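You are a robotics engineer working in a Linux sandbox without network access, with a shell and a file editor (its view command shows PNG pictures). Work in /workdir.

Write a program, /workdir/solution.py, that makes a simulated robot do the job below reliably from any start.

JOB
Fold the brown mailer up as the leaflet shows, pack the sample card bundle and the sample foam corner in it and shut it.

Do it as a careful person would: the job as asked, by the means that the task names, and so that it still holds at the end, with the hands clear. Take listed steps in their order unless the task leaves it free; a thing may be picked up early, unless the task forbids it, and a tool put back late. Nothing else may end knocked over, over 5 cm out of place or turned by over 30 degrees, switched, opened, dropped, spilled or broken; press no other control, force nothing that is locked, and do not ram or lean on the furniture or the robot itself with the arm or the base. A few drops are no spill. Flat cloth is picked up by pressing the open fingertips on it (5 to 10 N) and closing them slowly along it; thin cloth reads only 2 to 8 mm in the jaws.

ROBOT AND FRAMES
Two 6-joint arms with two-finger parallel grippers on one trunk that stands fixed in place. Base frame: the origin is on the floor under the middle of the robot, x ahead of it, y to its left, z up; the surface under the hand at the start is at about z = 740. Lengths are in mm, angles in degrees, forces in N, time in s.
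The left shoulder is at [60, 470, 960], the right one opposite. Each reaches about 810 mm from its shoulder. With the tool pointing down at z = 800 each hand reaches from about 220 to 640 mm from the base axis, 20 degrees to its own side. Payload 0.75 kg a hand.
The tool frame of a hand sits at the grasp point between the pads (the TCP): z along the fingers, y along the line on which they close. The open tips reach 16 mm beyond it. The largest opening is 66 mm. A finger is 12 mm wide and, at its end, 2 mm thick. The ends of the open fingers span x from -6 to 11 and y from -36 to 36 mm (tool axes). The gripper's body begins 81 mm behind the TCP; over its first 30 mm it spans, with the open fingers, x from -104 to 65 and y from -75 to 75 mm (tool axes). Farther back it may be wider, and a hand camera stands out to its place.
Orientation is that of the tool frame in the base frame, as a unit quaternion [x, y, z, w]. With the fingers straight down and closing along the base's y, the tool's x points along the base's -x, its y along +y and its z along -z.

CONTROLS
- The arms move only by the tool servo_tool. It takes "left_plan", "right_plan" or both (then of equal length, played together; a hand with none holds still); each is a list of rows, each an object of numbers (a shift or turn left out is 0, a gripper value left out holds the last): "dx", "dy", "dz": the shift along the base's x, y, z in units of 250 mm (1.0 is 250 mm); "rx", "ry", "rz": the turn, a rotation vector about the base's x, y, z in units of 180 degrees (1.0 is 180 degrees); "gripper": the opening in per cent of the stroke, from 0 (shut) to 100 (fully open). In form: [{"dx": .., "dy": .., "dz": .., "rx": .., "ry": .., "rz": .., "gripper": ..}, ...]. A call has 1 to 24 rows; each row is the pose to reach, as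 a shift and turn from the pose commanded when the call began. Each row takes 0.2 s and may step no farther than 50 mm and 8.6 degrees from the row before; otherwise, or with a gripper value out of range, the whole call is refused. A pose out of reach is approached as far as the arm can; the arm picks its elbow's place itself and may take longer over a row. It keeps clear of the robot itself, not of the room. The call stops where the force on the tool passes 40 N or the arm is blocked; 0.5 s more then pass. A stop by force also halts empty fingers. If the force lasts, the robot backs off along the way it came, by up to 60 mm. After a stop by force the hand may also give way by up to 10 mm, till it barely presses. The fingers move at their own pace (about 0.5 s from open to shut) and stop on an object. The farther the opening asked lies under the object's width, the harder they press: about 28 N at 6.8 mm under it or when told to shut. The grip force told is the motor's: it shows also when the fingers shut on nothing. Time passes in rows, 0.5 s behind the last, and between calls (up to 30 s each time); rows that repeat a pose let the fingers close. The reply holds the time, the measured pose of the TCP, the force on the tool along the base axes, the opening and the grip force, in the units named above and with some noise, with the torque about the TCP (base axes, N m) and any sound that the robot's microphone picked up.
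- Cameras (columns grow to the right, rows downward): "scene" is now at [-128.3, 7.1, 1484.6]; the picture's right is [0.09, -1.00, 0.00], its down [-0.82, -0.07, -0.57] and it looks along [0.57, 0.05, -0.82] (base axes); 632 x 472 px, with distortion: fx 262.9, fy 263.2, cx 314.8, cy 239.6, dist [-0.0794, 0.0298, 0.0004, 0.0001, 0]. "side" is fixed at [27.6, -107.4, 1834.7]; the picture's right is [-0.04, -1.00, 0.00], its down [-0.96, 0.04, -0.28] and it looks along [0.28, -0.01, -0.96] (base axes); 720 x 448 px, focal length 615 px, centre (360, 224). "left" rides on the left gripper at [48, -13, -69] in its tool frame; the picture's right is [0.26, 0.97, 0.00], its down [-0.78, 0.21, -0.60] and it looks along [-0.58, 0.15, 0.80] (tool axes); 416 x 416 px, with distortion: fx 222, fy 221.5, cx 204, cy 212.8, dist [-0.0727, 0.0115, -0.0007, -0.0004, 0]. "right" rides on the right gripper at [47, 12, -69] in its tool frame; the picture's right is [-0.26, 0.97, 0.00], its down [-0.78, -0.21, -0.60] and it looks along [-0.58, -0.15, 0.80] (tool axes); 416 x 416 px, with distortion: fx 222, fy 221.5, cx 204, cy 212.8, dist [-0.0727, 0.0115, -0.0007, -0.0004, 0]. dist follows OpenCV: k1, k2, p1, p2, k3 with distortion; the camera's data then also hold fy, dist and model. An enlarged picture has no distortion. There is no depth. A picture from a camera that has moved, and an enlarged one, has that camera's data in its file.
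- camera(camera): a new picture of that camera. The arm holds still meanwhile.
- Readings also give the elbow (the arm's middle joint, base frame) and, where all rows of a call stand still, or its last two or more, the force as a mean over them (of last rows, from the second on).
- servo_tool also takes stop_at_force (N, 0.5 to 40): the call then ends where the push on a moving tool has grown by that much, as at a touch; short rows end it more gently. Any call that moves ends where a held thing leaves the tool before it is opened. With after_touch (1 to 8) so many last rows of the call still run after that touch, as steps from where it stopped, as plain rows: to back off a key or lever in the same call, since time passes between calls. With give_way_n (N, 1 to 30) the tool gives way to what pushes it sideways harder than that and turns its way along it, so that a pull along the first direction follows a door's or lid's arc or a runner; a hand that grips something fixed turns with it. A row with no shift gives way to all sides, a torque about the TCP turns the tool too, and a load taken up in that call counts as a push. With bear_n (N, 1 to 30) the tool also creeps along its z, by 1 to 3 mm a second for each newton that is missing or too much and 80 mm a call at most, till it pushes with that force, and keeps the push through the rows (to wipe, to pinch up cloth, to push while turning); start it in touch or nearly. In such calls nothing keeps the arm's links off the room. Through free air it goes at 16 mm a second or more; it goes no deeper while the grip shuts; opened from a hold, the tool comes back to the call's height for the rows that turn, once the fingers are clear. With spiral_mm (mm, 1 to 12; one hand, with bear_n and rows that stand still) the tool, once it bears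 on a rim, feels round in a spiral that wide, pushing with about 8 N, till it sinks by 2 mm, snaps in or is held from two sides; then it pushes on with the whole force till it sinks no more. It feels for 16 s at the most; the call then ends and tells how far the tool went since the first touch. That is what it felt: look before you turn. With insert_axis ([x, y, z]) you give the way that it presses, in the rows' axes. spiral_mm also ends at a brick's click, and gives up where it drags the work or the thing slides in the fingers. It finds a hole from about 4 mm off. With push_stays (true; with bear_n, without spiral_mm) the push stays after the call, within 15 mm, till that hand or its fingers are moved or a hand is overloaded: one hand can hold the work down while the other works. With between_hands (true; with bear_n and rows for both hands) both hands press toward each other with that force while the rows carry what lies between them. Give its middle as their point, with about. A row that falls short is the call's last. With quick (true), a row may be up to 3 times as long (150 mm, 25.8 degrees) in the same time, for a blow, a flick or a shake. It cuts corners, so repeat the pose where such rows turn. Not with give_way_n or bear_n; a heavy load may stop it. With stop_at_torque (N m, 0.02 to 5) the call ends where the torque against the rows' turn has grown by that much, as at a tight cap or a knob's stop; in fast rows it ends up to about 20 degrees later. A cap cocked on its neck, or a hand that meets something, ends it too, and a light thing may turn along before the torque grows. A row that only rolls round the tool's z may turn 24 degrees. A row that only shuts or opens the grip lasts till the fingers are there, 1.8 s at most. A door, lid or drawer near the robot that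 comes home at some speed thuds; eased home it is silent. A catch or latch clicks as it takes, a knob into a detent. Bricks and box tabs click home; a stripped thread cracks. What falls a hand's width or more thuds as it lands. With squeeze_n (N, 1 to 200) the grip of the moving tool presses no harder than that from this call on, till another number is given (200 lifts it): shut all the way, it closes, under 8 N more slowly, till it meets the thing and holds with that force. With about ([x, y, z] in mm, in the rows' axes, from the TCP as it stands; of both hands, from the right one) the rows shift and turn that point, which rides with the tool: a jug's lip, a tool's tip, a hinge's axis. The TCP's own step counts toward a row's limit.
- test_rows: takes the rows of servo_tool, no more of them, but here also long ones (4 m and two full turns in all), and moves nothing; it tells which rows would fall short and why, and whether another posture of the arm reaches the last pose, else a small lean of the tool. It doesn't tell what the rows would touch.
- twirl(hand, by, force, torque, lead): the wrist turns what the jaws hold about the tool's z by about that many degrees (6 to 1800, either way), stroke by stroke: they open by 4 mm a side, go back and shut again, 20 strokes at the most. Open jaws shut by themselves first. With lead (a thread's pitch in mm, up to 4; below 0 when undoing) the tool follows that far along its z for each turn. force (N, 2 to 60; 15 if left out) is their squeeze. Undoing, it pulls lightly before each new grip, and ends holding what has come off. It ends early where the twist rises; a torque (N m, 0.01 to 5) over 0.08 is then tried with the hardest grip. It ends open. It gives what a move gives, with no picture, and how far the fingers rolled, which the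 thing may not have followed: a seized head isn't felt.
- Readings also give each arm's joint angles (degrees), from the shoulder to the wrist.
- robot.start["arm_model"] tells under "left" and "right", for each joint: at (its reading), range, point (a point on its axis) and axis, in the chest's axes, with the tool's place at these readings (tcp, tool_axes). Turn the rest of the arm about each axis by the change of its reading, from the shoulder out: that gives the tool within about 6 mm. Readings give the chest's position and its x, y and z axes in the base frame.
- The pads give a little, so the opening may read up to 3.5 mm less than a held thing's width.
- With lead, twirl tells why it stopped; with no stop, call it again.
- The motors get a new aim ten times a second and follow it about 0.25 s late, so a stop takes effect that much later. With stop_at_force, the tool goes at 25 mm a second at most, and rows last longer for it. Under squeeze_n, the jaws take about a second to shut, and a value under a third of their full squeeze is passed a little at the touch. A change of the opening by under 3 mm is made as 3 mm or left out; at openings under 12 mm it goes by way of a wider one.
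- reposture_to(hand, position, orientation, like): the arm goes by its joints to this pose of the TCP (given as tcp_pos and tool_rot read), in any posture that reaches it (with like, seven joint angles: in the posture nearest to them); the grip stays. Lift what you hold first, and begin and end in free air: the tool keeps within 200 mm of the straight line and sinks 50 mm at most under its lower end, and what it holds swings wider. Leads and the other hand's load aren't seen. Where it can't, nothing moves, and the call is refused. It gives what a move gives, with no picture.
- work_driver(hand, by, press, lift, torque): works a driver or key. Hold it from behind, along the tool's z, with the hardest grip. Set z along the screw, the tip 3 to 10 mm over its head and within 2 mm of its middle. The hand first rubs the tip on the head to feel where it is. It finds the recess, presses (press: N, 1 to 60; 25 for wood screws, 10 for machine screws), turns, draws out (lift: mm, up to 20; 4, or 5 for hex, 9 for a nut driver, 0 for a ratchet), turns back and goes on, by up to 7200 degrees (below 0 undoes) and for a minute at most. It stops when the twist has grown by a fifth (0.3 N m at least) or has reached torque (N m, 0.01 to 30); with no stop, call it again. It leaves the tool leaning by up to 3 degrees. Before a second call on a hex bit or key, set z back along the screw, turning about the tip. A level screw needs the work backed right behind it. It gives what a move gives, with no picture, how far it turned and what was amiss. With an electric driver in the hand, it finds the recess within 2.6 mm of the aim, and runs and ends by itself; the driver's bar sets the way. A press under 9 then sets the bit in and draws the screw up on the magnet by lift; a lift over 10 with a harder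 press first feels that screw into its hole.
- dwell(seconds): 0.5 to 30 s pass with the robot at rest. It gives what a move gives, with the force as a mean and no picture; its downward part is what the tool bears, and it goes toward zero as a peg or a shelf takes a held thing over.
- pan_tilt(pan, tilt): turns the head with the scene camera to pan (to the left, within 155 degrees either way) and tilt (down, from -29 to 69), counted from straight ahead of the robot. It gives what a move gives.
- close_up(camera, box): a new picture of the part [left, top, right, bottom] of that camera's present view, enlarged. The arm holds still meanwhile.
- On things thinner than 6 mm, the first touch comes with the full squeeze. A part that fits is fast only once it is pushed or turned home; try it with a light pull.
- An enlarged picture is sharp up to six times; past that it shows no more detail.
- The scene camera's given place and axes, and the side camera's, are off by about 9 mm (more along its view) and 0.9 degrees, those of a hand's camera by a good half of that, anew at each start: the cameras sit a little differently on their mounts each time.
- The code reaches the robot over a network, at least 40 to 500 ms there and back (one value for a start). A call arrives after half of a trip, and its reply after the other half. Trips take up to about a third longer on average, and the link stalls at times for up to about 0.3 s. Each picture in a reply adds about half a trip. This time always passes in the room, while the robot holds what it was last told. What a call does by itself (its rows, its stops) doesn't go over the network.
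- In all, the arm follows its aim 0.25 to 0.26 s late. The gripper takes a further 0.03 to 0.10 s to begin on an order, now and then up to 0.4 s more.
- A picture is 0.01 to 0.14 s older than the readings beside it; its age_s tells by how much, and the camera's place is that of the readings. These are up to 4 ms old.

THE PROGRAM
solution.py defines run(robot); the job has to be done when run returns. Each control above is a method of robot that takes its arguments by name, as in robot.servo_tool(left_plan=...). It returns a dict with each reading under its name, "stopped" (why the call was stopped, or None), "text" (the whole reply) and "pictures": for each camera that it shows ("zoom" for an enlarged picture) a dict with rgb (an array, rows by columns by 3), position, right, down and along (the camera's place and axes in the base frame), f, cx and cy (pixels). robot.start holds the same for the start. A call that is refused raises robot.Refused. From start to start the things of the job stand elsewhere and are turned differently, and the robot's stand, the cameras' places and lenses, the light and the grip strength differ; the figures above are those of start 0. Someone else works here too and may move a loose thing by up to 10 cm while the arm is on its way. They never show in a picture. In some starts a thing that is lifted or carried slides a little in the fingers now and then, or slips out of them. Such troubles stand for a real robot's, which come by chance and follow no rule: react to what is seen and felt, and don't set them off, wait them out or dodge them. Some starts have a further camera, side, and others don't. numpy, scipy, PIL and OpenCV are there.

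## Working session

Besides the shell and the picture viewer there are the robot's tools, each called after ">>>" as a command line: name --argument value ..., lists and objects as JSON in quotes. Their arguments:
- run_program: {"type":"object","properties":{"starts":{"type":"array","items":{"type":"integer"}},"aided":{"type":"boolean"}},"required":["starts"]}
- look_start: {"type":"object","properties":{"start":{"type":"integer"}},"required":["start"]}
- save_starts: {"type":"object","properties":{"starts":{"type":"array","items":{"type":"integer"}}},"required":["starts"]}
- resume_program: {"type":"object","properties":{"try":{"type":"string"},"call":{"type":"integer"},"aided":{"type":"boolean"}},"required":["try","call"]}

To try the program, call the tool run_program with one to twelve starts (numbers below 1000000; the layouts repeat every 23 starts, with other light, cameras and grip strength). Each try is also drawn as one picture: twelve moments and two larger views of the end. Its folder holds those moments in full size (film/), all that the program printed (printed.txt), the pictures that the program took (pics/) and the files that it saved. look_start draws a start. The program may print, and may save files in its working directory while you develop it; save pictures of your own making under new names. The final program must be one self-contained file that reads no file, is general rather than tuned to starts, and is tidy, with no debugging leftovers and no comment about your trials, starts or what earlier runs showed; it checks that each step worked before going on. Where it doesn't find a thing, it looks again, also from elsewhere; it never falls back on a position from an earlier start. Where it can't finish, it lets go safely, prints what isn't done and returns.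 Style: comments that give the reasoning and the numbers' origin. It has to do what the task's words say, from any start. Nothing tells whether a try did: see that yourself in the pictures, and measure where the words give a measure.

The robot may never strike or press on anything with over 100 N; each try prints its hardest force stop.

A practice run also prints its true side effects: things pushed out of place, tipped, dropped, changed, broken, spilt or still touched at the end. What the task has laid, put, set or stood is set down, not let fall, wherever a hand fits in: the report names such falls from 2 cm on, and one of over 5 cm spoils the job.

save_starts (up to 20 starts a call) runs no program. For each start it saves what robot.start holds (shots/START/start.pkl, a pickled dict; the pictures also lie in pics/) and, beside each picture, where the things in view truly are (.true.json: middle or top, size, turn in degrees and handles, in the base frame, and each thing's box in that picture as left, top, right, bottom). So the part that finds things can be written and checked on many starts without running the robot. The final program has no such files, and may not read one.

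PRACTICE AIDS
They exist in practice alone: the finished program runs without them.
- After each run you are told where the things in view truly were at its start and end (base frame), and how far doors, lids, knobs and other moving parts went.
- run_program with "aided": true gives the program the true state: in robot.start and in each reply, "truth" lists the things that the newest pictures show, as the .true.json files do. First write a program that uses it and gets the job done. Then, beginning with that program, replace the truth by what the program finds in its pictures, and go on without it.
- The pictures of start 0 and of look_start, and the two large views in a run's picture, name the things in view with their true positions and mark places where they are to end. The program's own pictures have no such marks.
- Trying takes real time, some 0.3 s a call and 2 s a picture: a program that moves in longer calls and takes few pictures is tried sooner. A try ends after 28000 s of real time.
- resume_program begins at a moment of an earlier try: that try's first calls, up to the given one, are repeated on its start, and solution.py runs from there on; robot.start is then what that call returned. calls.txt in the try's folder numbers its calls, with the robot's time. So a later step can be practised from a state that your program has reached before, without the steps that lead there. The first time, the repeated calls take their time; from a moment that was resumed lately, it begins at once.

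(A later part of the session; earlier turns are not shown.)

```bash
cd /workdir; cat src/a_geom.py src/b_model.py src/d_arm.py
```

```text
import re

import cv2
import numpy as np
from scipy.optimize import least_squares
from scipy.spatial.transform import Rotation

HANDS = ('left', 'right')
SIDE = {'left': -1, 'right': 1}      # sign of the mailer's X on that hand's side
OTHER = {'left': 'right', 'right': 'left'}
# All work is done in the base frame lowered onto the table top.
TABLE = np.array([0.0, 0.0, 740.0])


class Failed(Exception):
    """A step could not be done; the text says which."""


def unit(v):
    v = np.asarray(v, float)
    return v / np.linalg.norm(v)


def spin(vector):
    """Rotation matrix of a rotation vector in radians."""
    return cv2.Rodrigues(np.asarray(vector, float))[0]


def rot(axis, degrees):
    return spin(unit(axis) * np.radians(degrees))


def turn_between(R0, R1):
    return Rotation.from_matrix(R1 @ R0.T).as_rotvec()


def yawed(degrees):
    return rot([0, 0, 1], degrees)


def aim(fingers, camera):
    """Tool orientation with the fingers along one direction and the camera side (+x) toward another."""
    z = unit(fingers)
    y = unit(np.cross(z, camera))
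    return np.c_[np.cross(y, z), y, z]


def wrap(degrees, period=360):
    return (degrees + period / 2) % period - period / 2


# ---------------------------------------------------------------- the mailer
# Mailer frame: origin under the middle of the base, X along it to the right, Y toward the lid.
BOARD = 3.0
HALF_X, HALF_Y = 93.2, 56.6          # creases of the side walls and of the front and back wall


def make_panels():
    """The flat blank's panels: parent, crease and outline in mm; 'cut' lists the free edges."""
    panels = {}

    def add(name, parent, crease, outward, outline, cut):
        panels[name] = dict(parent=parent, crease=np.array([*crease, BOARD / 2]),
                            axis=np.cross([*outward, 0], [0, 0, 1.0]), outline=np.array(outline, float), cut=cut)

    def arc(x, y, r, first, last, n):
        return [(x + r * np.cos(a), y + r * np.sin(a)) for a in np.radians(np.linspace(first, last, n))]

    add('base', None, (0, 0), (1, 0), [(-93.2, -56.6), (93.2, -56.6), (93.2, 56.6), (-93.2, 56.6)], [])
    add('front', 'base', (0, -56.6), (0, -1),
        [(-90, -56.6), (-90, -119)] + arc(0, -119, 11, 180, 0, 5) + [(90, -119), (90, -56.6)], range(1, 7))
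    add('back', 'base', (0, 56.6), (0, 1), [(90, 56.6), (90, 119.5), (-90, 119.5), (-90, 56.6)], [])
    add('lid', 'back', (0, 119.5), (0, 1), [(82, 119.5), (82, 229), (-82, 229), (-82, 119.5)], [])
    add('flap', 'lid', (0, 229), (0, 1),
        [(78, 229)] + arc(58, 267, 20, 0, 90, 4) + arc(-58, 267, 20, 90, 180, 4) + [(-78, 229)], range(9))
    for hand, s in SIDE.items():
        def add_side(name, parent, x, outline, cut):
            add(f'{hand} {name}', parent, (s * x, 0), (s, 0), [(s * a, b) for a, b in outline], cut)

        add_side('outer', 'base', 93.2, [(93.2, -58), (156.3, -58), (156.3, 58), (93.2, 58)], [0, 2])
        add_side('top', f'{hand} outer', 156.3, [(156.3, -54), (163.1, -54), (163.1, 54), (156.3, 54)], [])
        add_side('inner', f'{hand} top', 163.1,
                 [(163.1, -54)] + [(225.4, y) for y in (-51, -42, -18, 18, 42, 51)] + [(163.1, 54)], [0, 1, 3, 5, 6])
        for t, wall in ((-1, 'front'), (1, 'back')):
            add_side(f'{wall} ear', wall, 90,
                     [(90, t * 59.5), (143, t * 59.5), (143, t * 101), (118, t * 115), (90, t * 117)], range(4))
        add_side('wing', 'lid', 82,
                 [(82, 121.5), (100, 126), (116, 136), (129, 151), (137, 168), (137, 203), (82, 223)], range(6))
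    return panels


PANELS = make_panels()


class Mailer:
    """Where the mailer lies and how far each crease is folded (degrees, inward)."""

    def __init__(self, x, y, yaw, folds=None):
        self.x, self.y, self.yaw = x, y, yaw
        self.folds = {name: 0.0 for name in PANELS if name != 'base'} | (folds or {})

    def but(self, folds=None):
        return Mailer(self.x, self.y, self.yaw, self.folds | (folds or {}))

    @property
    def axes(self):
        return yawed(self.yaw)

    def world(self, point):
        return np.asarray(point, float) @ self.axes.T + [self.x, self.y, 0]

    def local(self, point):
        return (np.asarray(point, float) - [self.x, self.y, 0]) @ self.axes

    def placed(self):
        """For each panel the rotation and shift that carry it from the flat blank into the room."""
        out = {'base': (self.axes, np.array([self.x, self.y, 0.0]))}
        for name, fold in self.folds.items():
            panel = PANELS[name]
            R, t = out[panel['parent']]
            Q = spin(panel['axis'] * np.radians(fold))
            out[name] = (R @ Q, t + R @ (panel['crease'] - Q @ panel['crease']))
        return out

    def on(self, name, x, y):
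        """Mailer-frame place of the point of a panel that lies at x, y in the flat blank."""
        R, t = self.placed()[name]
        return self.local(R @ [x, y, BOARD / 2] + t)


# ---------------------------------------------------------------- the arms
JOINTS = [0, 1, 3, 4, 5, 6]          # the third of the seven readings is a fixed joint
OPEN = 66.0
TIP = np.array([2.5, 0.0, 16.0])     # middle between the finger ends, in the tool frame
# The soft joints: degrees of give for each N m, and the usual size of three causes of lag with how much they vary:
# a constant, a sag for each N m of gravity, and friction (which at the shoulder grows with the load).
GIVE = np.radians([0.75, 0.26, 0.27, 0.7, 0.55, 0.7])
USUAL_LAG = np.radians([[0, 0, 0.25], [0.35, 0.09, 0.6], [0, 0.19, 0.55], [0, 0.4, 0.23], [0, 0.3, 0.25], [0, 0, 0.38]])
LAG_SPREAD = np.radians([0.3, 0.05, 0.12])
LAG_NOISE = np.radians(0.25)


class Way:
    """A pose of the TCP to pass through, the opening (None keeps it) and the force to exert there."""

    def __init__(self, p, R, opening=None, push=(0, 0, 0)):
        self.p, self.R, self.opening, self.push = np.asarray(p, float), R, opening, np.asarray(push, float)


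class Arm:
    """One arm's kinematics, the errors of its readings, and how its soft joints lag behind their command."""

    def __init__(self, hand, start):
        model, chest = start['arm_model'][hand], np.array(start['chest position']) - TABLE
        self.hand = hand
        self.rest = np.radians(np.array(model['at'])[JOINTS])
        self.limits = np.radians(np.array(model['range'])[JOINTS])
        self.points = np.array(model['point'])[JOINTS] + chest
        self.axes = np.array([unit(a) for a in np.array(model['axis'])[JOINTS]])
        self.tcp = np.array(model['tcp']) + chest
        self.tool = Rotation.from_matrix(np.array(model['tool_axes']).T).as_matrix()
        self.errors = np.zeros(18)       # joint zeros; shift and turn of the arm's foot; the same of its camera
        self.lag_terms, self.lag_doubt = USUAL_LAG.copy(), np.array([np.diag(LAG_SPREAD ** 2)] * 6)
        self.read(start)
        self.wanted, self.command, self.heading = self.q, self.q, np.zeros(6)
        self.opening, self.push = OPEN, np.zeros(3)
        self.trim = np.zeros(3)          # a local correction of the aim

    def read(self, reply):
        self.q = np.radians(np.array(reply[self.hand + '_joint angles'])[JOINTS])
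        self.force = np.array(reply[self.hand + '_force'])
        self.width = reply[self.hand + '_gripper_width']

    def chain(self, q):
        """TCP, tool axes, joint places and joint axes as the robot itself reckons them."""
        R, t, points, axes = np.eye(3), np.zeros(3), [], []
        for point, axis, angle in zip(self.points, self.axes, q - self.rest):
            points.append(R @ point + t)
            axes.append(R @ axis)
            Q = spin(axis * angle)
            R, t = R @ Q, t + R @ (point - Q @ point)
        return R @ self.tcp + t, R @ self.tool, np.array(points), np.array(axes)

    def pose(self, q=None, errors=None):
        """The true TCP and tool axes at these joint readings."""
        errors = self.errors if errors is None else errors
        p, R = self.chain((self.q if q is None else q) + errors[:6])[:2]
        Q = spin(errors[9:12])
        return self.points[1] + errors[6:9] + Q @ (p - self.points[1]), Q @ R

    def solve(self, p, R, q, limited=True):
        """Joint readings near q for a true pose, or None where it is out of reach."""
        for _ in range(40):
            p1, R1 = self.pose(q)
            miss = np.r_[p - p1, 200 * turn_between(R1, R)]      # 200 mm: from the wrist to the TCP
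            if np.abs(miss).max() < 0.05:
                return q if not limited or ((q > self.limits[:, 0]) & (q < self.limits[:, 1])).all() else None
            tcp, _, points, axes = self.chain(q + self.errors[:6])
            J = np.r_[np.cross(axes, tcp - points).T, 200 * axes.T]
            step = np.linalg.solve(J.T @ J + 4 * np.eye(6), J.T @ miss)
            q = q + step * min(1, 0.4 / np.abs(step).max())
        return None

    def posture(self, p, R):
        """The one posture used for a pose: elbow up and wrist bent downward, so no move crosses a straight wrist."""
        away = p - self.points[0]
        waist = np.arctan2(away[1], away[0]) * np.sign(self.axes[0, 2])
        q = self.solve(p, R, np.r_[waist, np.radians([10, 100, 0, 70, 0])], limited=False)
        if q is None:
            return None
        if wrap(q[4], 2 * np.pi) < 0:
            q = q * [1, 1, 1, 1, -1, 1] + [0, 0, 0, np.pi, 0, np.pi]
        return self.solve(p, R, wrap(q, 2 * np.pi))

    def load(self, q):
        """Gravity's torque on the joints, from rough link masses (kg); only its change with posture matters."""
        p, R, points, axes = self.chain(q)
        masses = ((0.8, 1, 0.3 * points[1] + 0.7 * points[2]), (0.55, 2, 0.4 * points[2] + 0.6 * points[3]),
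                  (0.4, 3, 0.4 * points[3] + 0.6 * points[4]), (0.85, 5, p - 110 * R[:, 2]))
        torque = np.zeros(6)
        for mass, last, centre in masses:
            torque[:last + 1] += mass * (axes * np.cross(centre - points, [0, 0, -0.00981])).sum(1)[:last + 1]
        return torque

    def lag_causes(self, q, heading):
        load = self.load(q)
        return np.c_[np.ones(6), load, -heading * np.array([1, 0.08 + 0.142 * abs(load[1]), 1, 1, 1, 1])]

    def lag(self, q, heading):
        """Reading minus command in free air, for joints that last moved in the given senses."""
        return (self.lag_terms * self.lag_causes(q, heading)).sum(1)

    def learn(self, joints):
        """Refines the lag terms of these joints with the lag now read (a Kalman update)."""
        causes, surprise = self.lag_causes(self.q, self.heading), self.q - self.command - self.lag(self.q, self.heading)
        for k in np.flatnonzero(joints):
            gain = self.lag_doubt[k] @ causes[k] / (causes[k] @ self.lag_doubt[k] @ causes[k] + LAG_NOISE ** 2)
            self.lag_terms[k] += gain * np.clip(surprise[k], -3 * LAG_NOISE, 3 * LAG_NOISE)
            self.lag_doubt[k] -= np.outer(gain, causes[k] @ self.lag_doubt[k])

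    def lead(self, q, push):
        """How far the joints must be commanded beyond q for the fingertips to exert a force."""
        p, R, points, axes = self.chain(q)
        return GIVE * (np.cross(axes, p + R @ TIP - points) @ push) / 1000


def between(pose0, pose1, step, turn, least=1):
    """Evenly spaced poses after pose0 up to pose1, at most step mm and turn degrees apart."""
    (p0, R0), (p1, R1) = pose0, pose1
    v = turn_between(R0, R1)
    n = int(max(1, least, np.ceil(np.linalg.norm(p1 - p0) / step), np.ceil(np.degrees(np.linalg.norm(v)) / turn)))
    return [(p0 + (p1 - p0) * i / n, spin(v * i / n) @ R0) for i in range(1, n + 1)]


class Arms:
    """Moves both arms along true poses; each joint is commanded ahead by its sag and friction."""

    def __init__(self, robot):
        self.robot = robot
        self.arm = {hand: Arm(hand, robot.start) for hand in HANDS}
        self.reply = robot.start

    def take(self, reply):
        self.reply = reply
        for arm in self.arm.values():
            arm.read(reply)
        return reply

    def reposture(self, hand, p, R):
        """Goes to a pose as the robot reads it; after this the command is known in absolute terms."""
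        arm = self.arm[hand]
        self.take(self.robot.reposture_to(hand=hand, position=(p + TABLE).tolist(),
                                          orientation=Rotation.from_matrix(R).as_quat().tolist()))
        errors, arm.errors = arm.errors, np.zeros(18)
        arm.command, arm.wanted = arm.solve(p, R, arm.q), arm.q
        arm.errors = errors
        if arm.command is None:
            raise Failed(f'the {hand} arm does not reach its resting place')

    def rows(self, commands):
        """Rows for the first commands, as many as one call takes, and how many commands are done after each."""
        plans, done = {hand: [] for hand in commands}, []
        begin = last = {hand: self.arm[hand].chain(self.arm[hand].command)[:2] for hand in commands}
        for i in range(max(map(len, commands.values()))):
            now = {hand: path[min(i, len(path) - 1)] for hand, path in commands.items()}
            poses = {hand: self.arm[hand].chain(q)[:2] for hand, (q, _) in now.items()}
            steps = {hand: between(last[hand], poses[hand], 49, 8.5) for hand in commands}
            count = max(map(len, steps.values()))
            if len(done) + count > 24:
                break
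            for hand, (p0, R0) in begin.items():
                for p, R in steps[hand] + steps[hand][-1:] * (count - len(steps[hand])):
                    values = np.r_[(p - p0) / 250, turn_between(R0, R) / np.pi]
                    plans[hand].append(dict(zip(('dx', 'dy', 'dz', 'rx', 'ry', 'rz'), values.tolist())))
                    if now[hand][1] is not None:
                        plans[hand][-1]['gripper'] = float(100 * now[hand][1] / OPEN)
            done += [i] * (count - 1) + [i + 1]
            last = poses
        return {hand + '_plan': plan for hand, plan in plans.items()}, done

    def play(self, commands, carrying=False, **options):
        """Sends lists of (joint command, opening); returns False if the robot was stopped on the way."""
        while True:
            plans, done = self.rows(commands)
            stopped = self.take(self.robot.servo_tool(**plans, **options))['stopped']
            row = re.search(r'row (\d+)', stopped or '')
            count = max(1, done[min(int(row[1]), len(done)) - 1] if row else done[-1])
            for hand, path in commands.items():
                arm = self.arm[hand]
                arm.command = arm.q if stopped else path[:count][-1][0]     # a stop resets the command
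                arm.opening = next((g for _, g in path[:count][::-1] if g is not None), arm.opening)
            # A panel that slides along the fingers is also reported as a lost load; that is no reason to stop.
            if stopped and (carrying or 'left the tool' not in stopped):
                for hand in commands:
                    self.arm[hand].wanted, self.arm[hand].push = self.arm[hand].q, np.zeros(3)
                return False
            if count >= max(map(len, commands.values())) and not stopped:
                return True
            commands = {hand: path[count:] or path[-1:] for hand, path in commands.items()}

    def move(self, ways, step=40, turn=7, free=True, steady=False, **options):
        """Moves hands through lists of Ways, in rows of step mm and turn degrees; free says that nothing is touched."""
        commands, ends = {}, {}
        for hand, way in ways.items():
            arm, commands[hand] = self.arm[hand], []
            q, heading, push, run = arm.wanted, arm.heading, arm.push, np.zeros(6)
            last, goal = arm.pose(q), q + arm.lead(q, push)
            for point in way:
                p, next_push = point.p + arm.trim, point.push
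                # A push grows by 4 N a row at most, so that the lagging arm lands softly.
                poses = between(last, (p, point.R), step, turn, np.ceil(np.abs(next_push - push).max() / 4))
                for pose, force in zip(poses, np.linspace(push, next_push, len(poses) + 1)[1:]):
                    q = arm.solve(*pose, q)
                    if q is None:
                        raise Failed(f'the {hand} arm does not reach {np.round(pose[0] + TABLE)}')
                    change = q + arm.lead(q, force) - goal
                    goal = goal + change
                    heading = heading if steady else np.clip(heading + change / np.radians(0.08), -1, 1)
                    run = np.where(run * change >= 0, run, 0) + change
                    commands[hand].append((goal - arm.lag(q, heading), point.opening))
                last, push = (p, point.R), next_push
            ends[hand] = q, heading, push, run
        if not self.play(commands, **options):
            return False
        for hand, (q, heading, push, run) in ends.items():
            arm = self.arm[hand]
            arm.wanted, arm.heading, arm.push = q, heading, push
            if free and not push.any():
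                # Only a joint that has run clear of its sticking range tells anything about its lag.
                arm.learn(np.abs(run) > np.radians(0.7))
        return True
```

```bash
cd /workdir; cat src/g_hands.py src/h_fold.py
```

```text
# ---------------------------------------------------------------- simple moves
UP = np.array([0.0, 0.0, 1.0])


def finger(R, toward, opening):
    """The end of the finger that lies toward a direction, in the tool frame."""
    return TIP + [0, np.sign(R[:, 1] @ toward) * opening / 2, 0]


class Hands(Cell):
    """Moves that the steps of the job are made of; places are in the mailer's frame."""

    def way(self, point, R, opening=None, tip=TIP, push=(0, 0, 0)):
        R = self.mailer.axes @ R
        return Way(self.mailer.world(point) - R @ tip, R, opening, self.mailer.axes @ push)

    def where(self, hand, tip=TIP):
        p, R = self.arm[hand].pose()
        return self.mailer.local(p + R @ tip)

    def go(self, hand, *ways, **options):
        return self.move({hand: ways}, **options)

    def touch(self, hand, *ways, step=6, turn=4, **options):
        """A slow move in contact."""
        return self.move({hand: ways}, step=step, turn=turn, free=False, **options)

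    def wait(self, seconds):
        self.take(self.robot.dwell(seconds=seconds))

    def swing(self, **goals):
        """Takes hands through free air by their joints, never lower than the lower end of the way."""
        ways = {}
        for hand, goal in goals.items():
            arm = self.arm[hand]
            arm.trim = np.zeros(3)
            q = arm.posture(goal.p, goal.R)
            if q is None:
                raise Failed(f'the {hand} arm does not reach {np.round(goal.p + TABLE)}')
            count = 1 + int(np.abs(q - arm.wanted).max() / np.radians(4.5))
            poses = [arm.pose(between_q) for between_q in np.linspace(arm.wanted, q, count + 1)]
            floor = min(poses[0][0][2], goal.p[2])
            ways[hand] = [Way([*p[:2], max(p[2], floor)], R, goal.opening) for p, R in poses[1:]]
        return self.move(ways, step=48, turn=8.4)

    def shift(self, hand, by, opening=None, **options):
        """Ends any push and moves straight from where the hand is."""
        arm = self.arm[hand]
        p, R = arm.pose()
        arm.wanted, arm.trim = arm.q, np.zeros(3)
        return self.go(hand, Way(p + self.mailer.axes @ by, R, opening), **options)

    def rest(self, *hands):
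        self.swing(**{hand: Way(REST[hand], DOWN) for hand in hands})

    def settle(self, hand, way, within=0.8):
        """Goes to a pose in free air and trims the aim until the fingertips stand over it."""
        arm = self.arm[hand]
        for attempt in range(4):
            self.go(hand, way, free=attempt == 0)
            p, R = arm.pose()
            miss = (way.p + way.R @ TIP - p - R @ TIP) * [1, 1, 0]
            if np.abs(miss).max() < within:
                break
            arm.trim = arm.trim + miss

    def press(self, hand, way):
        """Comes down on a surface and bears on it."""
        return self.touch(hand, *[Way(way.p, way.R, way.opening)] * 2, way, step=4)

    def hold(self, hand, point, R, force=20):
        """Pins the mailer to the table with the shut fingertips."""
        point, back = np.array([*point, 6.0]), -R[:, 2]
        self.swing(**{hand: self.way(point + 50 * back + 75 * UP, R, 0)})
        self.go(hand, self.way(point + 12 * UP, R))
        self.press(hand, self.way(point, R, push=-force * UP))

    def let_go(self, hand):
        self.shift(hand, 12 * UP, step=6, free=False)
        back = -self.mailer.axes.T @ self.arm[hand].pose()[1][:, 2]
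        self.shift(hand, 50 * back + 65 * UP)
# ---------------------------------------------------------------- folding
LEVEL = -1.8


class Folder(Hands):
    def drag_points(self, goal):
        """For each hand a flat spot of the blank that it reaches well, here and at the goal, far from the other."""
        spots = [(x * s, y) for s in (-1, 1) for x, y in ((125, 0), (195, 0), (60, 0), (115, 85), (60, 88), (55, 170), (60, -88))]
        spots = [(x, y) for x, y in spots if abs(y) < 60 or abs(self.mailer.folds['back' if y > 0 else 'front']) < 5]

        def ease(hand, spot):
            places = [m.world([*spot, 0]) for m in (self.mailer, goal)]
            return min(min(p[0] - 265, 560 - np.linalg.norm((p - self.arm[hand].points[0])[:2]) + 60, 30) for p in places)

        def apart(a, b):
            return min((m.world([*a, 0]) - m.world([*b, 0]))[1] for m in (self.mailer, goal))

        return max(((a, b) for a in spots for b in spots if apart(a, b) > 140),
                   key=lambda ab: min(ease('left', ab[0]), ease('right', ab[1])) + 0.05 * min(apart(*ab), 260))

    def drag(self, goal):
        """Slides the mailer toward a place with a fingertip of each hand."""
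        turn = wrap(goal.yaw - self.mailer.yaw)
        part = min(1, 40 / max(abs(turn), 1))
        start, change = np.array([self.mailer.x, self.mailer.y, self.mailer.yaw]), np.array([goal.x - self.mailer.x, goal.y - self.mailer.y, turn]) * part
        stations = [Mailer(*(start + change * k)) for k in np.linspace(0, 1, 5)]
        spots = dict(zip(HANDS, self.drag_points(stations[-1])))
        R = {hand: aim([0.1, 0.45 * SIDE[hand], -1], [-1, 0, 0]) for hand in HANDS}

        def at(hand, mailer, height, push=(0, 0, 0)):
            return Way(mailer.world([*spots[hand], height]) - R[hand] @ TIP, R[hand], 0, push)

        self.swing(**{hand: at(hand, stations[0], 110) for hand in HANDS})
        self.move({hand: [at(hand, stations[0], 16)] for hand in HANDS})
        for hand in HANDS:
            self.press(hand, at(hand, stations[0], 5, -13 * UP))
        ways = {}
        for hand in HANDS:
            along = at(hand, stations[-1], 0).p - at(hand, stations[0], 0).p
            along = along / max(np.linalg.norm(along), 15)
            ways[hand] = [at(hand, m, 5, 3 * along - 13 * UP) for m in stations[1:]]
        longest = max(np.linalg.norm(ways[hand][-1].p - at(hand, stations[0], 5).p) for hand in HANDS)
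        fine = np.linspace(0, 1, 2 + int(longest / 9))[1:]
        self.move({hand: [at(hand, Mailer(*(start + change * k)), 5, ways[hand][0].push) for k in fine] for hand in HANDS}, free=False)
        for hand in HANDS:
            self.shift(hand, 15 * UP, step=6, free=False)
        self.move({hand: [at(hand, stations[-1], 110)] for hand in HANDS})
        self.rest(*HANDS)
        self.mailer = Mailer(*(start + change), self.mailer.folds)

    def grip_at(self, crease, outward, camera):
        """Poses with one fingertip at a crease and the hand tilted away from the other finger."""
        crease, outward = np.array([*crease, 4.0]), np.array([*outward, 0.0])

        def grip(tilt, opening, width=None, inset=0, lift=0, force=0):
            R = rot(np.cross(outward, UP), tilt) @ aim(-UP, camera)
            return self.way(crease - inset * outward + lift * UP, R, opening, finger(R, -outward, width or opening), -force * UP)

        return grip

    def first_lift(self, hand, grip, inset, width, tilt=54, level=-2.3, force=17):
        self.swing(**{hand: grip(level, OPEN, inset=inset, lift=110)})
        self.settle(hand, grip(level, OPEN, inset=inset, lift=12))
        self.press(hand, grip(level, OPEN, inset=inset, force=force))
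        self.touch(hand, *[grip(level, w, inset=i, force=force) for w, i in zip(np.linspace(OPEN, width, 4)[1:], np.linspace(inset, -1, 4)[1:])])
        self.note('bitten %.0f T%s' % (self.reply[hand + '_grip_force'], self.reply[hand + '_wrist_torque']))
        if self.touch(hand, grip(tilt, width, inset=-1, force=force), turn=4):
            self.note('tilted %.0f' % self.reply[hand + '_grip_force'])
            self.touch(hand, grip(tilt / 2, width, inset=-1, force=force), turn=5)
        self.touch(hand, grip(tilt / 2, OPEN, inset=1, force=12))
        self.touch(hand, grip(tilt / 2, OPEN, inset=1, lift=5))
        self.go(hand, grip(tilt / 2, OPEN, lift=110))

    def second_lift(self, hand, grip, tilt=43):
        self.swing(**{hand: grip(LEVEL, OPEN, inset=3, lift=110)})
        self.settle(hand, grip(LEVEL, OPEN, inset=3, lift=45))
        self.press(hand, grip(LEVEL, OPEN, inset=3, force=13))
        self.touch(hand, *[grip(LEVEL, w, OPEN, inset=3, force=13) for w in (56, 46, 36, 26, 16, 4, 4, 4)])
        self.note('shut %.0f' % self.reply[hand + '_grip_force'])
        width = self.arm[hand].width
        inset = 3 - (OPEN - width) / 2
        self.touch(hand, grip(tilt, None, width, inset=inset, force=12), turn=4)
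        self.note('over')
        self.touch(hand, grip(-12, None, width, inset=inset, force=10), turn=6)
        self.touch(hand, *[grip(-12, min(width + w, OPEN), width, inset=inset, lift=4) for w in (12, 26)])
        self.go(hand, grip(-12, None, width, inset=inset - 18, lift=110))

    def fold_ear(self, hand, wall, last=124):
        s, t = SIDE[hand], -1 if wall == 'front' else 1
        R = aim([-s * 0.78, 0, -1], [0, 0, -1])

        def at(angle, z, radius=46, opening=24):
            a = np.radians(angle)
            point = [s * (90 + radius * np.cos(a)), t * (60 - radius * np.sin(a)), z]
            return self.way(point, R, opening, finger(R, [0, t, 0], opening))

        self.swing(**{hand: at(-20, 100, 90, 40)})
        self.go(hand, at(-20, 25, 80, 40), at(-20, 11, 50, 40), step=20)
        self.touch(hand, at(0, 11, opening=30), at(20, 12), at(40, 15), step=6)
        self.note('ear 40')
        self.touch(hand, *[at(a, 24, 42, 12) for a in np.linspace(60, last - 10, 5)], step=7)
        self.note('ear pushed')
        self.touch(hand, at(90, 26, 44, 12), at(50, 30, 50, 12), step=15)
        self.go(hand, at(40, 110, 80, 12))

    def side_way(self, hand, u, z, lean, opening, outer=False, Y=-12, push=(0, 0, 0), lift=0):
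        """A pose for a side wall: the inner (or outer) fingertip u mm out from the middle, the hand leaning outward."""
        s = SIDE[hand]
        R = aim([-s * np.tan(np.radians(lean)), 0, -1], [0, 1, 0])
        return self.way([s * u, Y, z], R, opening, finger(R, [s if outer else -s, 0, 0], opening), push)

    def raise_side(self, hand):
        def at(radius, angle, opening=OPEN):
            return self.side_way(hand, HALF_X + radius * np.cos(np.radians(angle)), radius * np.sin(np.radians(angle)), 44, opening, True, Y=0)

        self.swing(**{hand: at(175, 31, 40)})
        self.go(hand, at(145, 8, 40))
        self.touch(hand, at(138, 2, 40), at(79, 3, 40), step=9)
        self.note('under')
        for part in ((at(70, 15, 40), at(58, 28, 46)), (at(52, 45, 60),), (at(52, 62), at(54, 76))):
            self.touch(hand, *part, step=6)
            self.note('raised')
        self.touch(hand, at(60, 50), at(110, 28), step=14)
        self.go(hand, at(175, 36), at(205, 46))

    def roll_side(self, hand):
        self.swing(**{hand: self.side_way(hand, 195, 170, 1, OPEN)})
        self.go(hand, self.side_way(hand, 195, 80, 1, OPEN))
        for part in (((160, 88, 3, 66), (107, 92, 7, 66)), ((90, 88, 10, 66), (74, 81, 10, 66)), ((63, 72, 10, 66), (60, 60, 10, 66), (60, 58, 10, 44)),
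                     ((61, 49, 8, 39), (66, 38, 5, 33)), ((74, 30, 2, 24), (80, 27, 0, 17)), ((85, 25, 0, 9),)):
            self.touch(hand, *[self.side_way(hand, *p) for p in part], step=5, turn=3)
            self.note('roll %d' % part[-1][0])

    def lift_back(self):
        grip = self.grip_at((-108, 53), (0, 1), [-1, 0, 0])
        hand, level, force, width = 'left', -2.8, 18, 51
        self.swing(left=grip(level, OPEN, lift=60))
        self.settle(hand, grip(level, OPEN, lift=12))
        self.press(hand, grip(level, OPEN, force=force))
        self.touch(hand, *[grip(level, width, force=force)] * 2, steady=True)
        self.touch(hand, grip(54, width, force=force), turn=6, step=10)
        self.touch(hand, grip(27, width, force=force), turn=5)
        self.touch(hand, grip(27, 62, inset=-3, force=12), grip(27, 62, inset=-3, lift=8))
        self.go(hand, grip(27, 62, inset=20, lift=110))

    def fold_back(self):
        def at(angle, radius, back, X=-62, force=0, steer=None):
            a, d = np.radians([angle, steer or angle])
            return self.way([X, HALF_Y + radius * np.cos(a), 1.5 + radius * np.sin(a)], aim(-np.array(back), -UP), 0,
                            push=force * np.array([0, -np.sin(d), np.cos(d)]))

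        low, flat, steep = (-0.75, 0.38, 0.55), (-0.85, 0.45, 0.28), (-0.5, 0.45, 0.74)
        self.swing(left=at(29, 220, low, -150))
        self.go('left', at(8, 190, low, -115))
        self.touch('left', at(8.3, 177, low, -66), step=10)
        self.note('in')
        self.touch('left', at(20, 172, flat, -56), at(35, 168, flat, -56, 1), step=12)
        self.note('35')
        self.touch('left', at(52, 150, flat, -56, 2), at(62, 110, flat, force=2), at(70, 68, flat, force=4), step=12)
        self.note('70')
        self.touch('left', at(85, 56, flat, force=5), at(100, 53, (-0.8, 0.42, 0.42), force=6), at(115, 50, (-0.65, 0.5, 0.57), -55, 6),
                   at(135, 48, steep, -45, 7, 150))
        self.note('135')
        self.let_go('right')
        self.rest('right')
        self.note('free')
        self.touch('left', at(150, 47, steep, -45, 8, 175), at(166, 46, steep, -45, 8, 180))
        self.note('166')
        self.touch('left', at(150, 47, steep, -45, 3, 180), at(120, 50, steep, -50), at(85, 55, (-0.65, 0.5, 0.57)), at(60, 60, (-0.65, 0.5, 0.57)), step=12)
        self.note('back')
        self.go('left', at(56, 135, (-0.65, 0.5, 0.57), -200))
```

```bash
cd /workdir; cat src/c_vision.py src/e_find.py src/f_cell.py
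```

```text
# ---------------------------------------------------------------- pictures
class View:
    """A picture with its camera, and maps of how brown and how bright it is and of where the robot is."""

    def __init__(self, picture):
        self.data = picture
        self.position = picture['position'] - TABLE
        self.axes = Rotation.from_matrix(np.c_[picture['right'], picture['down'], picture['along']]).as_matrix()
        self.rgb = cv2.GaussianBlur(picture['rgb'].astype(np.float32), (0, 0), 0.7)
        self.size = np.array(self.rgb.shape[1::-1])
        self.bright = self.rgb.sum(2)
        self.brown = (self.rgb[..., 0] - self.rgb[..., 2]) / (self.bright + 60)
        # The robot is black or dark grey; the opening spares the board's thin dark edges.
        dark = (self.bright < 130) | ((self.bright < 260) & (np.ptp(self.rgb, axis=2) < 0.04 * self.bright + 3))
        kernel = np.ones((5, 5), np.uint8)
        self.robot = cv2.dilate(cv2.morphologyEx(dark.astype(np.uint8), cv2.MORPH_OPEN, kernel), kernel).astype(np.float32)

    def moved(self, change):
        """The same picture with its camera shifted by change[:3] and turned by change[3:]."""
        return self.at(self.position + change[:3], spin(change[3:]) @ self.axes)

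    def at(self, position, axes):
        view = object.__new__(View)
        view.__dict__.update(self.__dict__, position=position, axes=axes)
        return view

    def project(self, points):
        d = (np.asarray(points, float) - self.position) @ self.axes
        depth = np.maximum(d[..., 2], 0.4 * np.linalg.norm(d, axis=-1))     # keeps what is behind out of the picture
        x, y = d[..., 0] / depth, d[..., 1] / depth
        if 'dist' in self.data:
            k1, k2, p1, p2, k3 = self.data['dist']
            r2 = x * x + y * y
            gain = 1 + r2 * (k1 + r2 * (k2 + r2 * k3))
            x, y = (x * gain + 2 * p1 * x * y + p2 * (r2 + 2 * x * x),
                    y * gain + 2 * p2 * x * y + p1 * (r2 + 2 * y * y))
        f = self.data['f']
        return np.stack([self.data['cx'] + f * x, self.data['cy'] + self.data.get('fy', f) * y], -1)

    def inside(self, pixels):
        return ((pixels > 2) & (pixels < self.size - 3)).all(-1)


def sample(image, pixels):
    pixels = pixels.astype(np.float32)
    return cv2.remap(image, pixels[..., 0], pixels[..., 1], cv2.INTER_LINEAR, borderMode=cv2.BORDER_REPLICATE)


def make_edges(spacing=4.0):
    """Points along all panel edges: panel number, place in the flat blank, outward direction, is it a cut edge."""
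    rows = []
    for number, panel in enumerate(PANELS.values()):
        corners = panel['outline']
        sense = np.sign(cv2.contourArea(corners.astype(np.float32), True))
        for i, (a, b) in enumerate(zip(corners, np.roll(corners, -1, 0))):
            along, count = unit(b - a), max(1, int(np.linalg.norm(b - a) / spacing))
            for part in (np.arange(count) + 0.5) / count:
                rows.append([number, *(a + part * (b - a)), BOARD / 2, sense * along[1], -sense * along[0], 0, i in panel['cut']])
    rows = np.array(rows, float)
    return rows[:, 0].astype(int), rows[:, 1:4], rows[:, 4:7], rows[:, 7] > 0


EDGE_PANEL, EDGE_PLACE, EDGE_OUTWARD, EDGE_CUT = make_edges()


def edge_points(mailer, eye):
    """The edge points in the room, on the face of the board that is turned to the eye, and their directions."""
    placed = list(mailer.placed().values())
    R = np.array([p[0] for p in placed])[EDGE_PANEL]
    points = np.einsum('nij,nj->ni', R, EDGE_PLACE) + np.array([p[1] for p in placed])[EDGE_PANEL]
    normal = R[:, :, 2] * np.sign(((eye - points) * R[:, :, 2]).sum(1))[:, None]
    return points + normal * BOARD / 2, np.einsum('nij,nj->ni', R, EDGE_OUTWARD), normal


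def first_hit(mailer, eye, points):
    """For the rays from the eye through the points: the first panel met (or -1), and how far beyond the point."""
    rays = points - eye
    nearest, panel_hit = np.full(len(points), np.inf), np.full(len(points), -1)
    for number, (name, (R, t)) in enumerate(mailer.placed().items()):
        origin, d = (eye - t) @ R, rays @ R
        reach = (BOARD / 2 - origin[2]) / np.where(np.abs(d[:, 2]) < 1e-9, 1e-9, d[:, 2])
        x, y = (origin[:2] + reach[:, None] * d[:, :2]).T[..., None]
        a = PANELS[name]['outline']
        b = np.roll(a, -1, 0)
        crossing = ((a[:, 1] > y) != (b[:, 1] > y)) & (x < a[:, 0] + (y - a[:, 1]) * (b[:, 0] - a[:, 0]) / (b[:, 1] - a[:, 1] + 1e-9))
        hit = (crossing.sum(1) % 2 == 1) & (reach > 0) & (reach < nearest)
        nearest[hit], panel_hit[hit] = reach[hit], number
    return panel_hit, (nearest - 1) * np.linalg.norm(rays, axis=1)


def seen_edges(view, mailer):
    """The edge points that the view should show: numbers, pixels, outward picture directions, is it the outline."""
    points, outward, normal = edge_points(mailer, view.position)
    pixels = view.project(points)
    along = view.project(points + np.cross(normal, outward)) - pixels
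    across = np.c_[along[:, 1], -along[:, 0]] / (np.linalg.norm(along, axis=1, keepdims=True) + 1e-9)
    across *= np.sign(((view.project(points + outward) - pixels) * across).sum(1))[:, None]
    ray = points - view.position
    ray /= np.linalg.norm(ray, axis=1, keepdims=True)
    aside = across @ view.axes[:, :2].T
    front, depth = first_hit(mailer, view.position, points - 2 * outward)
    visible = view.inside(pixels) & ((front == EDGE_PANEL) | (depth > -3)) & (np.abs((ray * normal).sum(1)) > 0.06)
    behind = first_hit(mailer, view.position, points + 5 * aside)[0]
    chosen = np.flatnonzero(visible & (np.linalg.norm(along, axis=1) > 0.05))
    return chosen, pixels[chosen], across[chosen], behind[chosen] < 0


def find_outline(view, pixels, across, reach):
    """Looks across the expected outline, up to reach pixels, for the step from brown to not brown."""
    steps = np.arange(-reach - 1.5, reach + 1.6, 0.5)
    line = pixels[:, None] + across[:, None] * steps[:, None]
    brown = sample(view.brown, line)
    free = (sample(view.robot, line) < 0.1) & view.inside(line)
    fall, steps = (brown[:, :-6] - brown[:, 6:]) * free[:, 3:-3], steps[3:-3]
    best = (np.minimum(fall, 0.25) * (1 - 0.3 * np.abs(steps) / reach) + 0.1 * fall).argmax(1).clip(2, len(steps) - 3)
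    near = np.take_along_axis(fall, best[:, None] + np.arange(-2, 3), 1)
    weight = near.clip(0) ** 4 + 1e-12
    offset = steps[best] + 0.5 * weight @ np.arange(-2, 3) / weight.sum(1)
    found = (near[:, 2] > 0.07) & (near[:, 0] > 0) & (near[:, 4] > 0)
    return pixels + across * offset[:, None], found, free[:, len(steps) // 2 + 3]


def fit_outline(scene, spread, reaches):
    """Fits parameters so that the model's outline lies on the pictured one.

    scene(parameters) gives the view and the mailer; spread is how far each parameter may be expected to be from
    zero. Returns the parameters, their information matrix, the number of outline points that agree, and their share.
    """
    spread = np.asarray(spread, float)
    x, prior = np.zeros(len(spread)), np.diag(spread ** -2)
    for reach in reaches:
        view, mailer = scene(x)
        chosen, pixels, across, outline = seen_edges(view, mailer)
        if outline.sum() < 10:
            return x, prior, 0, 0.0
        target, found, free = find_outline(view, pixels[outline], across[outline], reach)
        chosen, target, across = chosen[outline][found], target[found], across[outline][found]

        def misses(parameters):
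            v, m = scene(parameters)
            return ((v.project(edge_points(m, v.position)[0][chosen]) - target) * across).sum(1)

        miss = misses(x)
        slope = np.stack([(misses(x + d) - miss) / d.sum() for d in np.diag(spread / 100)], 1)
        step = np.zeros(len(x))
        for k in range(5):
            # Cauchy weights with a shrinking scale: stray matches count less and less.
            scale = max(reach / (2 + 2 * k), 0.6)
            weight = 0.25 / (scale ** 2 + (miss + slope @ step) ** 2)
            information = slope.T @ (slope * weight[:, None]) + prior
            step = -np.linalg.solve(information, slope.T @ (weight * miss) + prior @ x)
        x = x + step
    agree = int((np.abs(miss + slope @ step) < 1.5).sum())
    return x, information, agree, agree / max(free.sum(), agree, 1)


# ---------------------------------------------------------------- finding things
def table_map(view, image, xs, ys, height=0.0):
    """An image of the view laid out on a level plane: rows follow xs, columns follow ys."""
    grid = np.stack([*np.meshgrid(xs, ys, indexing='ij'), np.full((len(xs), len(ys)), height)], -1)
    pixels = view.project(grid)
    return sample(image, pixels) * (view.inside(pixels) if image.ndim == 2 else view.inside(pixels)[..., None])


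def search_blank(view):
    """Coarse place of the flat blank: its shape is slid and turned over a map of brown (+1) and table (-1)."""
    cell, half = 4.0, 76
    xs, ys = np.arange(-200, 1000, cell), np.arange(-750, 750, cell)
    evidence = np.clip((view.brown - 0.02) / 0.05, -1, 1) * (1 - view.robot)
    evidence = table_map(view, evidence.astype(np.float32), xs, ys)
    evidence[(xs < 200) | (xs > 720)] = 0            # the robot's deck hides the near part; the wall is beyond
    best = (-np.inf, None)
    for yaw in range(-180, 180, 4):
        shape = np.zeros((2 * half + 1, 2 * half + 1), np.float32)
        for panel in PANELS.values():
            corners = panel['outline'] @ yawed(yaw)[:2, :2].T / cell + half
            cv2.fillPoly(shape, [np.round(corners[:, ::-1]).astype(np.int32)], 1.0)
        _, score, _, (column, row) = cv2.minMaxLoc(cv2.matchTemplate(evidence, shape, cv2.TM_CCORR))
        if score > best[0]:
            best = (score, Mailer(xs[row + half], ys[column + half], yaw))
    return best[1]


def finger_corner(side, width):
    """The corner of a finger end that stands out farthest in the hand's picture, in the tool frame."""
    return np.array([6.5, side * (width / 2 + 0.9), 17.3])


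def find_finger_corner(view, guess, side):
    """The outermost point of the black finger near the expected pixel."""
    (x, y), half = np.round(guess).astype(int), 36
    patch = cv2.resize(view.bright[y - half:y + half, x - half:x + half], None, fx=4, fy=4)
    dark = (patch < 0.45 * np.percentile(patch, [5, 75]).sum()).astype(np.uint8)
    count, labels, stats, _ = cv2.connectedComponentsWithStats(dark)
    if count < 2:
        return guess
    rows, columns = np.nonzero(labels == 1 + stats[1:, cv2.CC_STAT_AREA].argmax())
    i = (-rows - side * 0.5 * columns).argmax()
    return (np.array([columns[i], rows[i]]) + 0.5) / 4 - 0.5 + [x - half, y - half]


# ---------------------------------------------------------------- the work cell
DOWN = aim([0, 0, -1], [-1, 0, 0])
REST = {'left': np.array([300.0, 400, 210]), 'right': np.array([300.0, -400, 210])}
# Hand poses for calibrating: lean of the fingers forward and inward, turn about the vertical, distance of the camera.
# None leans straight away from the shoulder, where the wrist would be singular.
SURVEY = ((0.0, 0.0, -20, 290), (0.5, -0.2, -50, 230), (0.3, -0.3, -100, 250), (0.0, 0.0, -90, 210), (-0.25, 0.3, -70, 280),
          (-0.3, 0.6, 10, 270), (-0.4, 0.6, 60, 230), (0.1, 0.2, 100, 260), (0.0, 0.2, 40, 220), (0.2, 0.1, -10, 240))


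class Cell(Arms):
    """The arms together with the cameras and what is known of the mailer."""

    def __init__(self, robot):
        super().__init__(robot)
        self.overview = View(robot.start['pictures']['scene'])
        self.scene_error = np.zeros(6)
        self.mailer = None

    def picture(self, camera):
        return View(self.robot.camera(camera=camera)['pictures'][camera])

    def close_up(self, points):
        """An enlarged scene picture that holds the given points."""
        pixels = self.overview.moved(self.scene_error).project(points)
        size = self.overview.size
        half = np.minimum(size / 2, size * max(((np.ptp(pixels, axis=0) / 2 + 8) / size).max(), 1 / 12))
        middle = np.clip((pixels.min(0) + pixels.max(0)) / 2, half, size - half)
        box = [int(v) for v in (*(middle - half), *(middle + half))]
        return View(self.robot.close_up(camera='scene', box=box)['pictures']['zoom']).moved(self.scene_error)

    def mailer_view(self, mailer):
        return self.close_up(edge_points(mailer, self.overview.position)[0])

    def fit_mailer(self, view, guess, folds=None, slack=10.0):
        """Fits the place, and the creases in folds (name: expected error in degrees), to a view."""
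        folds = folds or {}

        def changed(x):
            return Mailer(guess.x + x[0], guess.y + x[1], guess.yaw + x[2],
                          guess.folds | {name: guess.folds[name] + d for name, d in zip(folds, x[3:])})

        scale = view.data['f'] / np.linalg.norm(view.position - guess.world([0, 0, 0]))     # pixels per mm
        reaches = [max(4, round(slack * scale * k)) for k in (2, 2, 1.2, 0.7)] + [4, 4]
        x, _, count, share = fit_outline(lambda x: (view, changed(x)), [slack, slack, slack / 3, *folds.values()], reaches)
        return changed(x), count, share

    def find_blank(self):
        guess = search_blank(self.picture('scene').moved(self.scene_error))
        view = self.mailer_view(guess)
        blank = self.fit_mailer(view, guess)[0]
        _, _, count, share = self.fit_camera(view, blank)
        return (blank, view) if count > 120 and share > 0.6 else (None, None)

    @staticmethod
    def fit_camera(view, blank):
        return fit_outline(lambda x: (view.moved(x), blank), [12] * 3 + [0.02] * 3, (30, 30, 20, 12, 8, 5, 4))

    def survey_poses(self, hand, blank):
        """Hand poses from which the hand's camera looks at the blank."""
        s = -SIDE[hand]
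        for forward, inward, yaw, distance in SURVEY:
            R = aim([forward, -s * inward, -1], yawed(s * yaw) @ [-1, 0, 0])
            target = np.array([min(blank.x + 40, 390), blank.y + s * 50, 0])
            p = target - R @ (distance * unit([-0.58, 0.15 * s, 0.8]) + [48, -13 * s, -69])
            # Stay above the deck's edge, short of the leaflet and within easy reach.
            yield np.array([np.clip(p[0], 250, 370), s * np.clip(s * p[1], -20, 400), max(p[2], 115)]), R

    def survey(self, hand, blank):
        """Pictures of the blank from many postures; each gives the true pose of the camera relative to the blank."""
        arm, fixes, corners = self.arm[hand], [], []
        for p, R in self.survey_poses(hand, blank):
            if arm.solve(p, R, arm.wanted) is None:
                continue
            self.move({hand: [Way(p, R, OPEN)]}, step=48, turn=8)
            view = self.picture(hand)
            p, R = arm.pose()
            mount = view.at((view.position - p) @ R, R.T @ view.axes)
            corners.append([find_finger_corner(view, mount.project(finger_corner(side, arm.width)), side) for side in (-1, 1)])
            x, information, count, share = fit_outline(lambda x: (view.moved(x), blank), [20] * 3 + [0.06] * 3,
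                                                       (35, 35, 30, 20, 12, 8, 5, 4))
            if count > 60 and share > 0.6:
                # Play in the joints adds about 0.5 mm and 0.1 degrees to the fit's own uncertainty.
                doubt = np.linalg.inv(information) + np.diag([0.5] * 3 + [0.002] * 3) ** 2
                fixes.append((arm.q, view.moved(x), np.linalg.cholesky(np.linalg.inv(doubt)).T))
        self.move({hand: [Way(REST[hand], DOWN, OPEN)]}, step=48, turn=8)
        return fixes, mount, np.median(corners, 0), arm.width

    def calibrate(self):
        """Finds the errors of both arms and of the scene camera, with the flat blank as the gauge."""
        blank, view = self.find_blank()
        if blank is None:
            return False
        for arm in self.arm.values():
            arm.errors = np.zeros(18)
        surveys = {hand: self.survey(hand, blank) for hand in HANDS}
        again = self.find_blank()[0]
        if (again is None or np.hypot(again.x - blank.x, again.y - blank.y) > 2 or abs(wrap(again.yaw - blank.yaw)) > 1
                or min(len(s[0]) for s in surveys.values()) < 5):
            return False
        # Expected sizes: joint zeros, the arm's foot, the camera's mount; then the blank's place and the table's height.
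        sizes = np.r_[np.radians([1, 1, 1, 2.5, 2.5, 2.5]), [4] * 3, np.radians([0.3] * 3), [4] * 3, np.radians([0.35] * 3)]
        sizes = np.r_[sizes, sizes, 20, 20, 10, 0.03]

        def misses(x):
            out, pivot, Q = [x / sizes], blank.world([0, 0, 0]), spin([0, 0, x[39]])
            for hand, errors in zip(HANDS, (x[:18], x[18:36])):
                fixes, mount, corners, width = surveys[hand]
                mount = mount.moved(errors[12:])
                out.append((mount.project([finger_corner(side, width) for side in (-1, 1)]) - corners).ravel() / 0.8)
                for q, seen, weight in fixes:
                    p, R = self.arm[hand].pose(q, errors)
                    position = pivot + x[36:39] + Q @ (seen.position - pivot)
                    out.append(weight @ np.r_[p + R @ mount.position - position, turn_between(Q @ seen.axes, R @ mount.axes)])
            return np.concatenate(out)

        x = least_squares(misses, np.zeros(40), x_scale=sizes, loss='soft_l1', f_scale=2).x
        for hand, errors in zip(HANDS, (x[:18], x[18:36])):
            errors[8] -= x[38]
            self.arm[hand].errors, self.arm[hand].mount = errors, surveys[hand][1].moved(errors[12:])
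        self.mailer = Mailer(blank.x + x[36], blank.y + x[37], blank.yaw + np.degrees(x[39]))
        change = self.fit_camera(view, self.mailer)[0]
        self.scene_error = np.r_[self.scene_error[:3] + change[:3],
                                 turn_between(np.eye(3), spin(change[3:]) @ spin(self.scene_error[3:]))]
        return True

    def prepare(self):
        for hand in HANDS:
            self.reposture(hand, REST[hand], DOWN)
        if not any(self.calibrate() for _ in range(3)):
            raise Failed('the flat mailer was not found')
```

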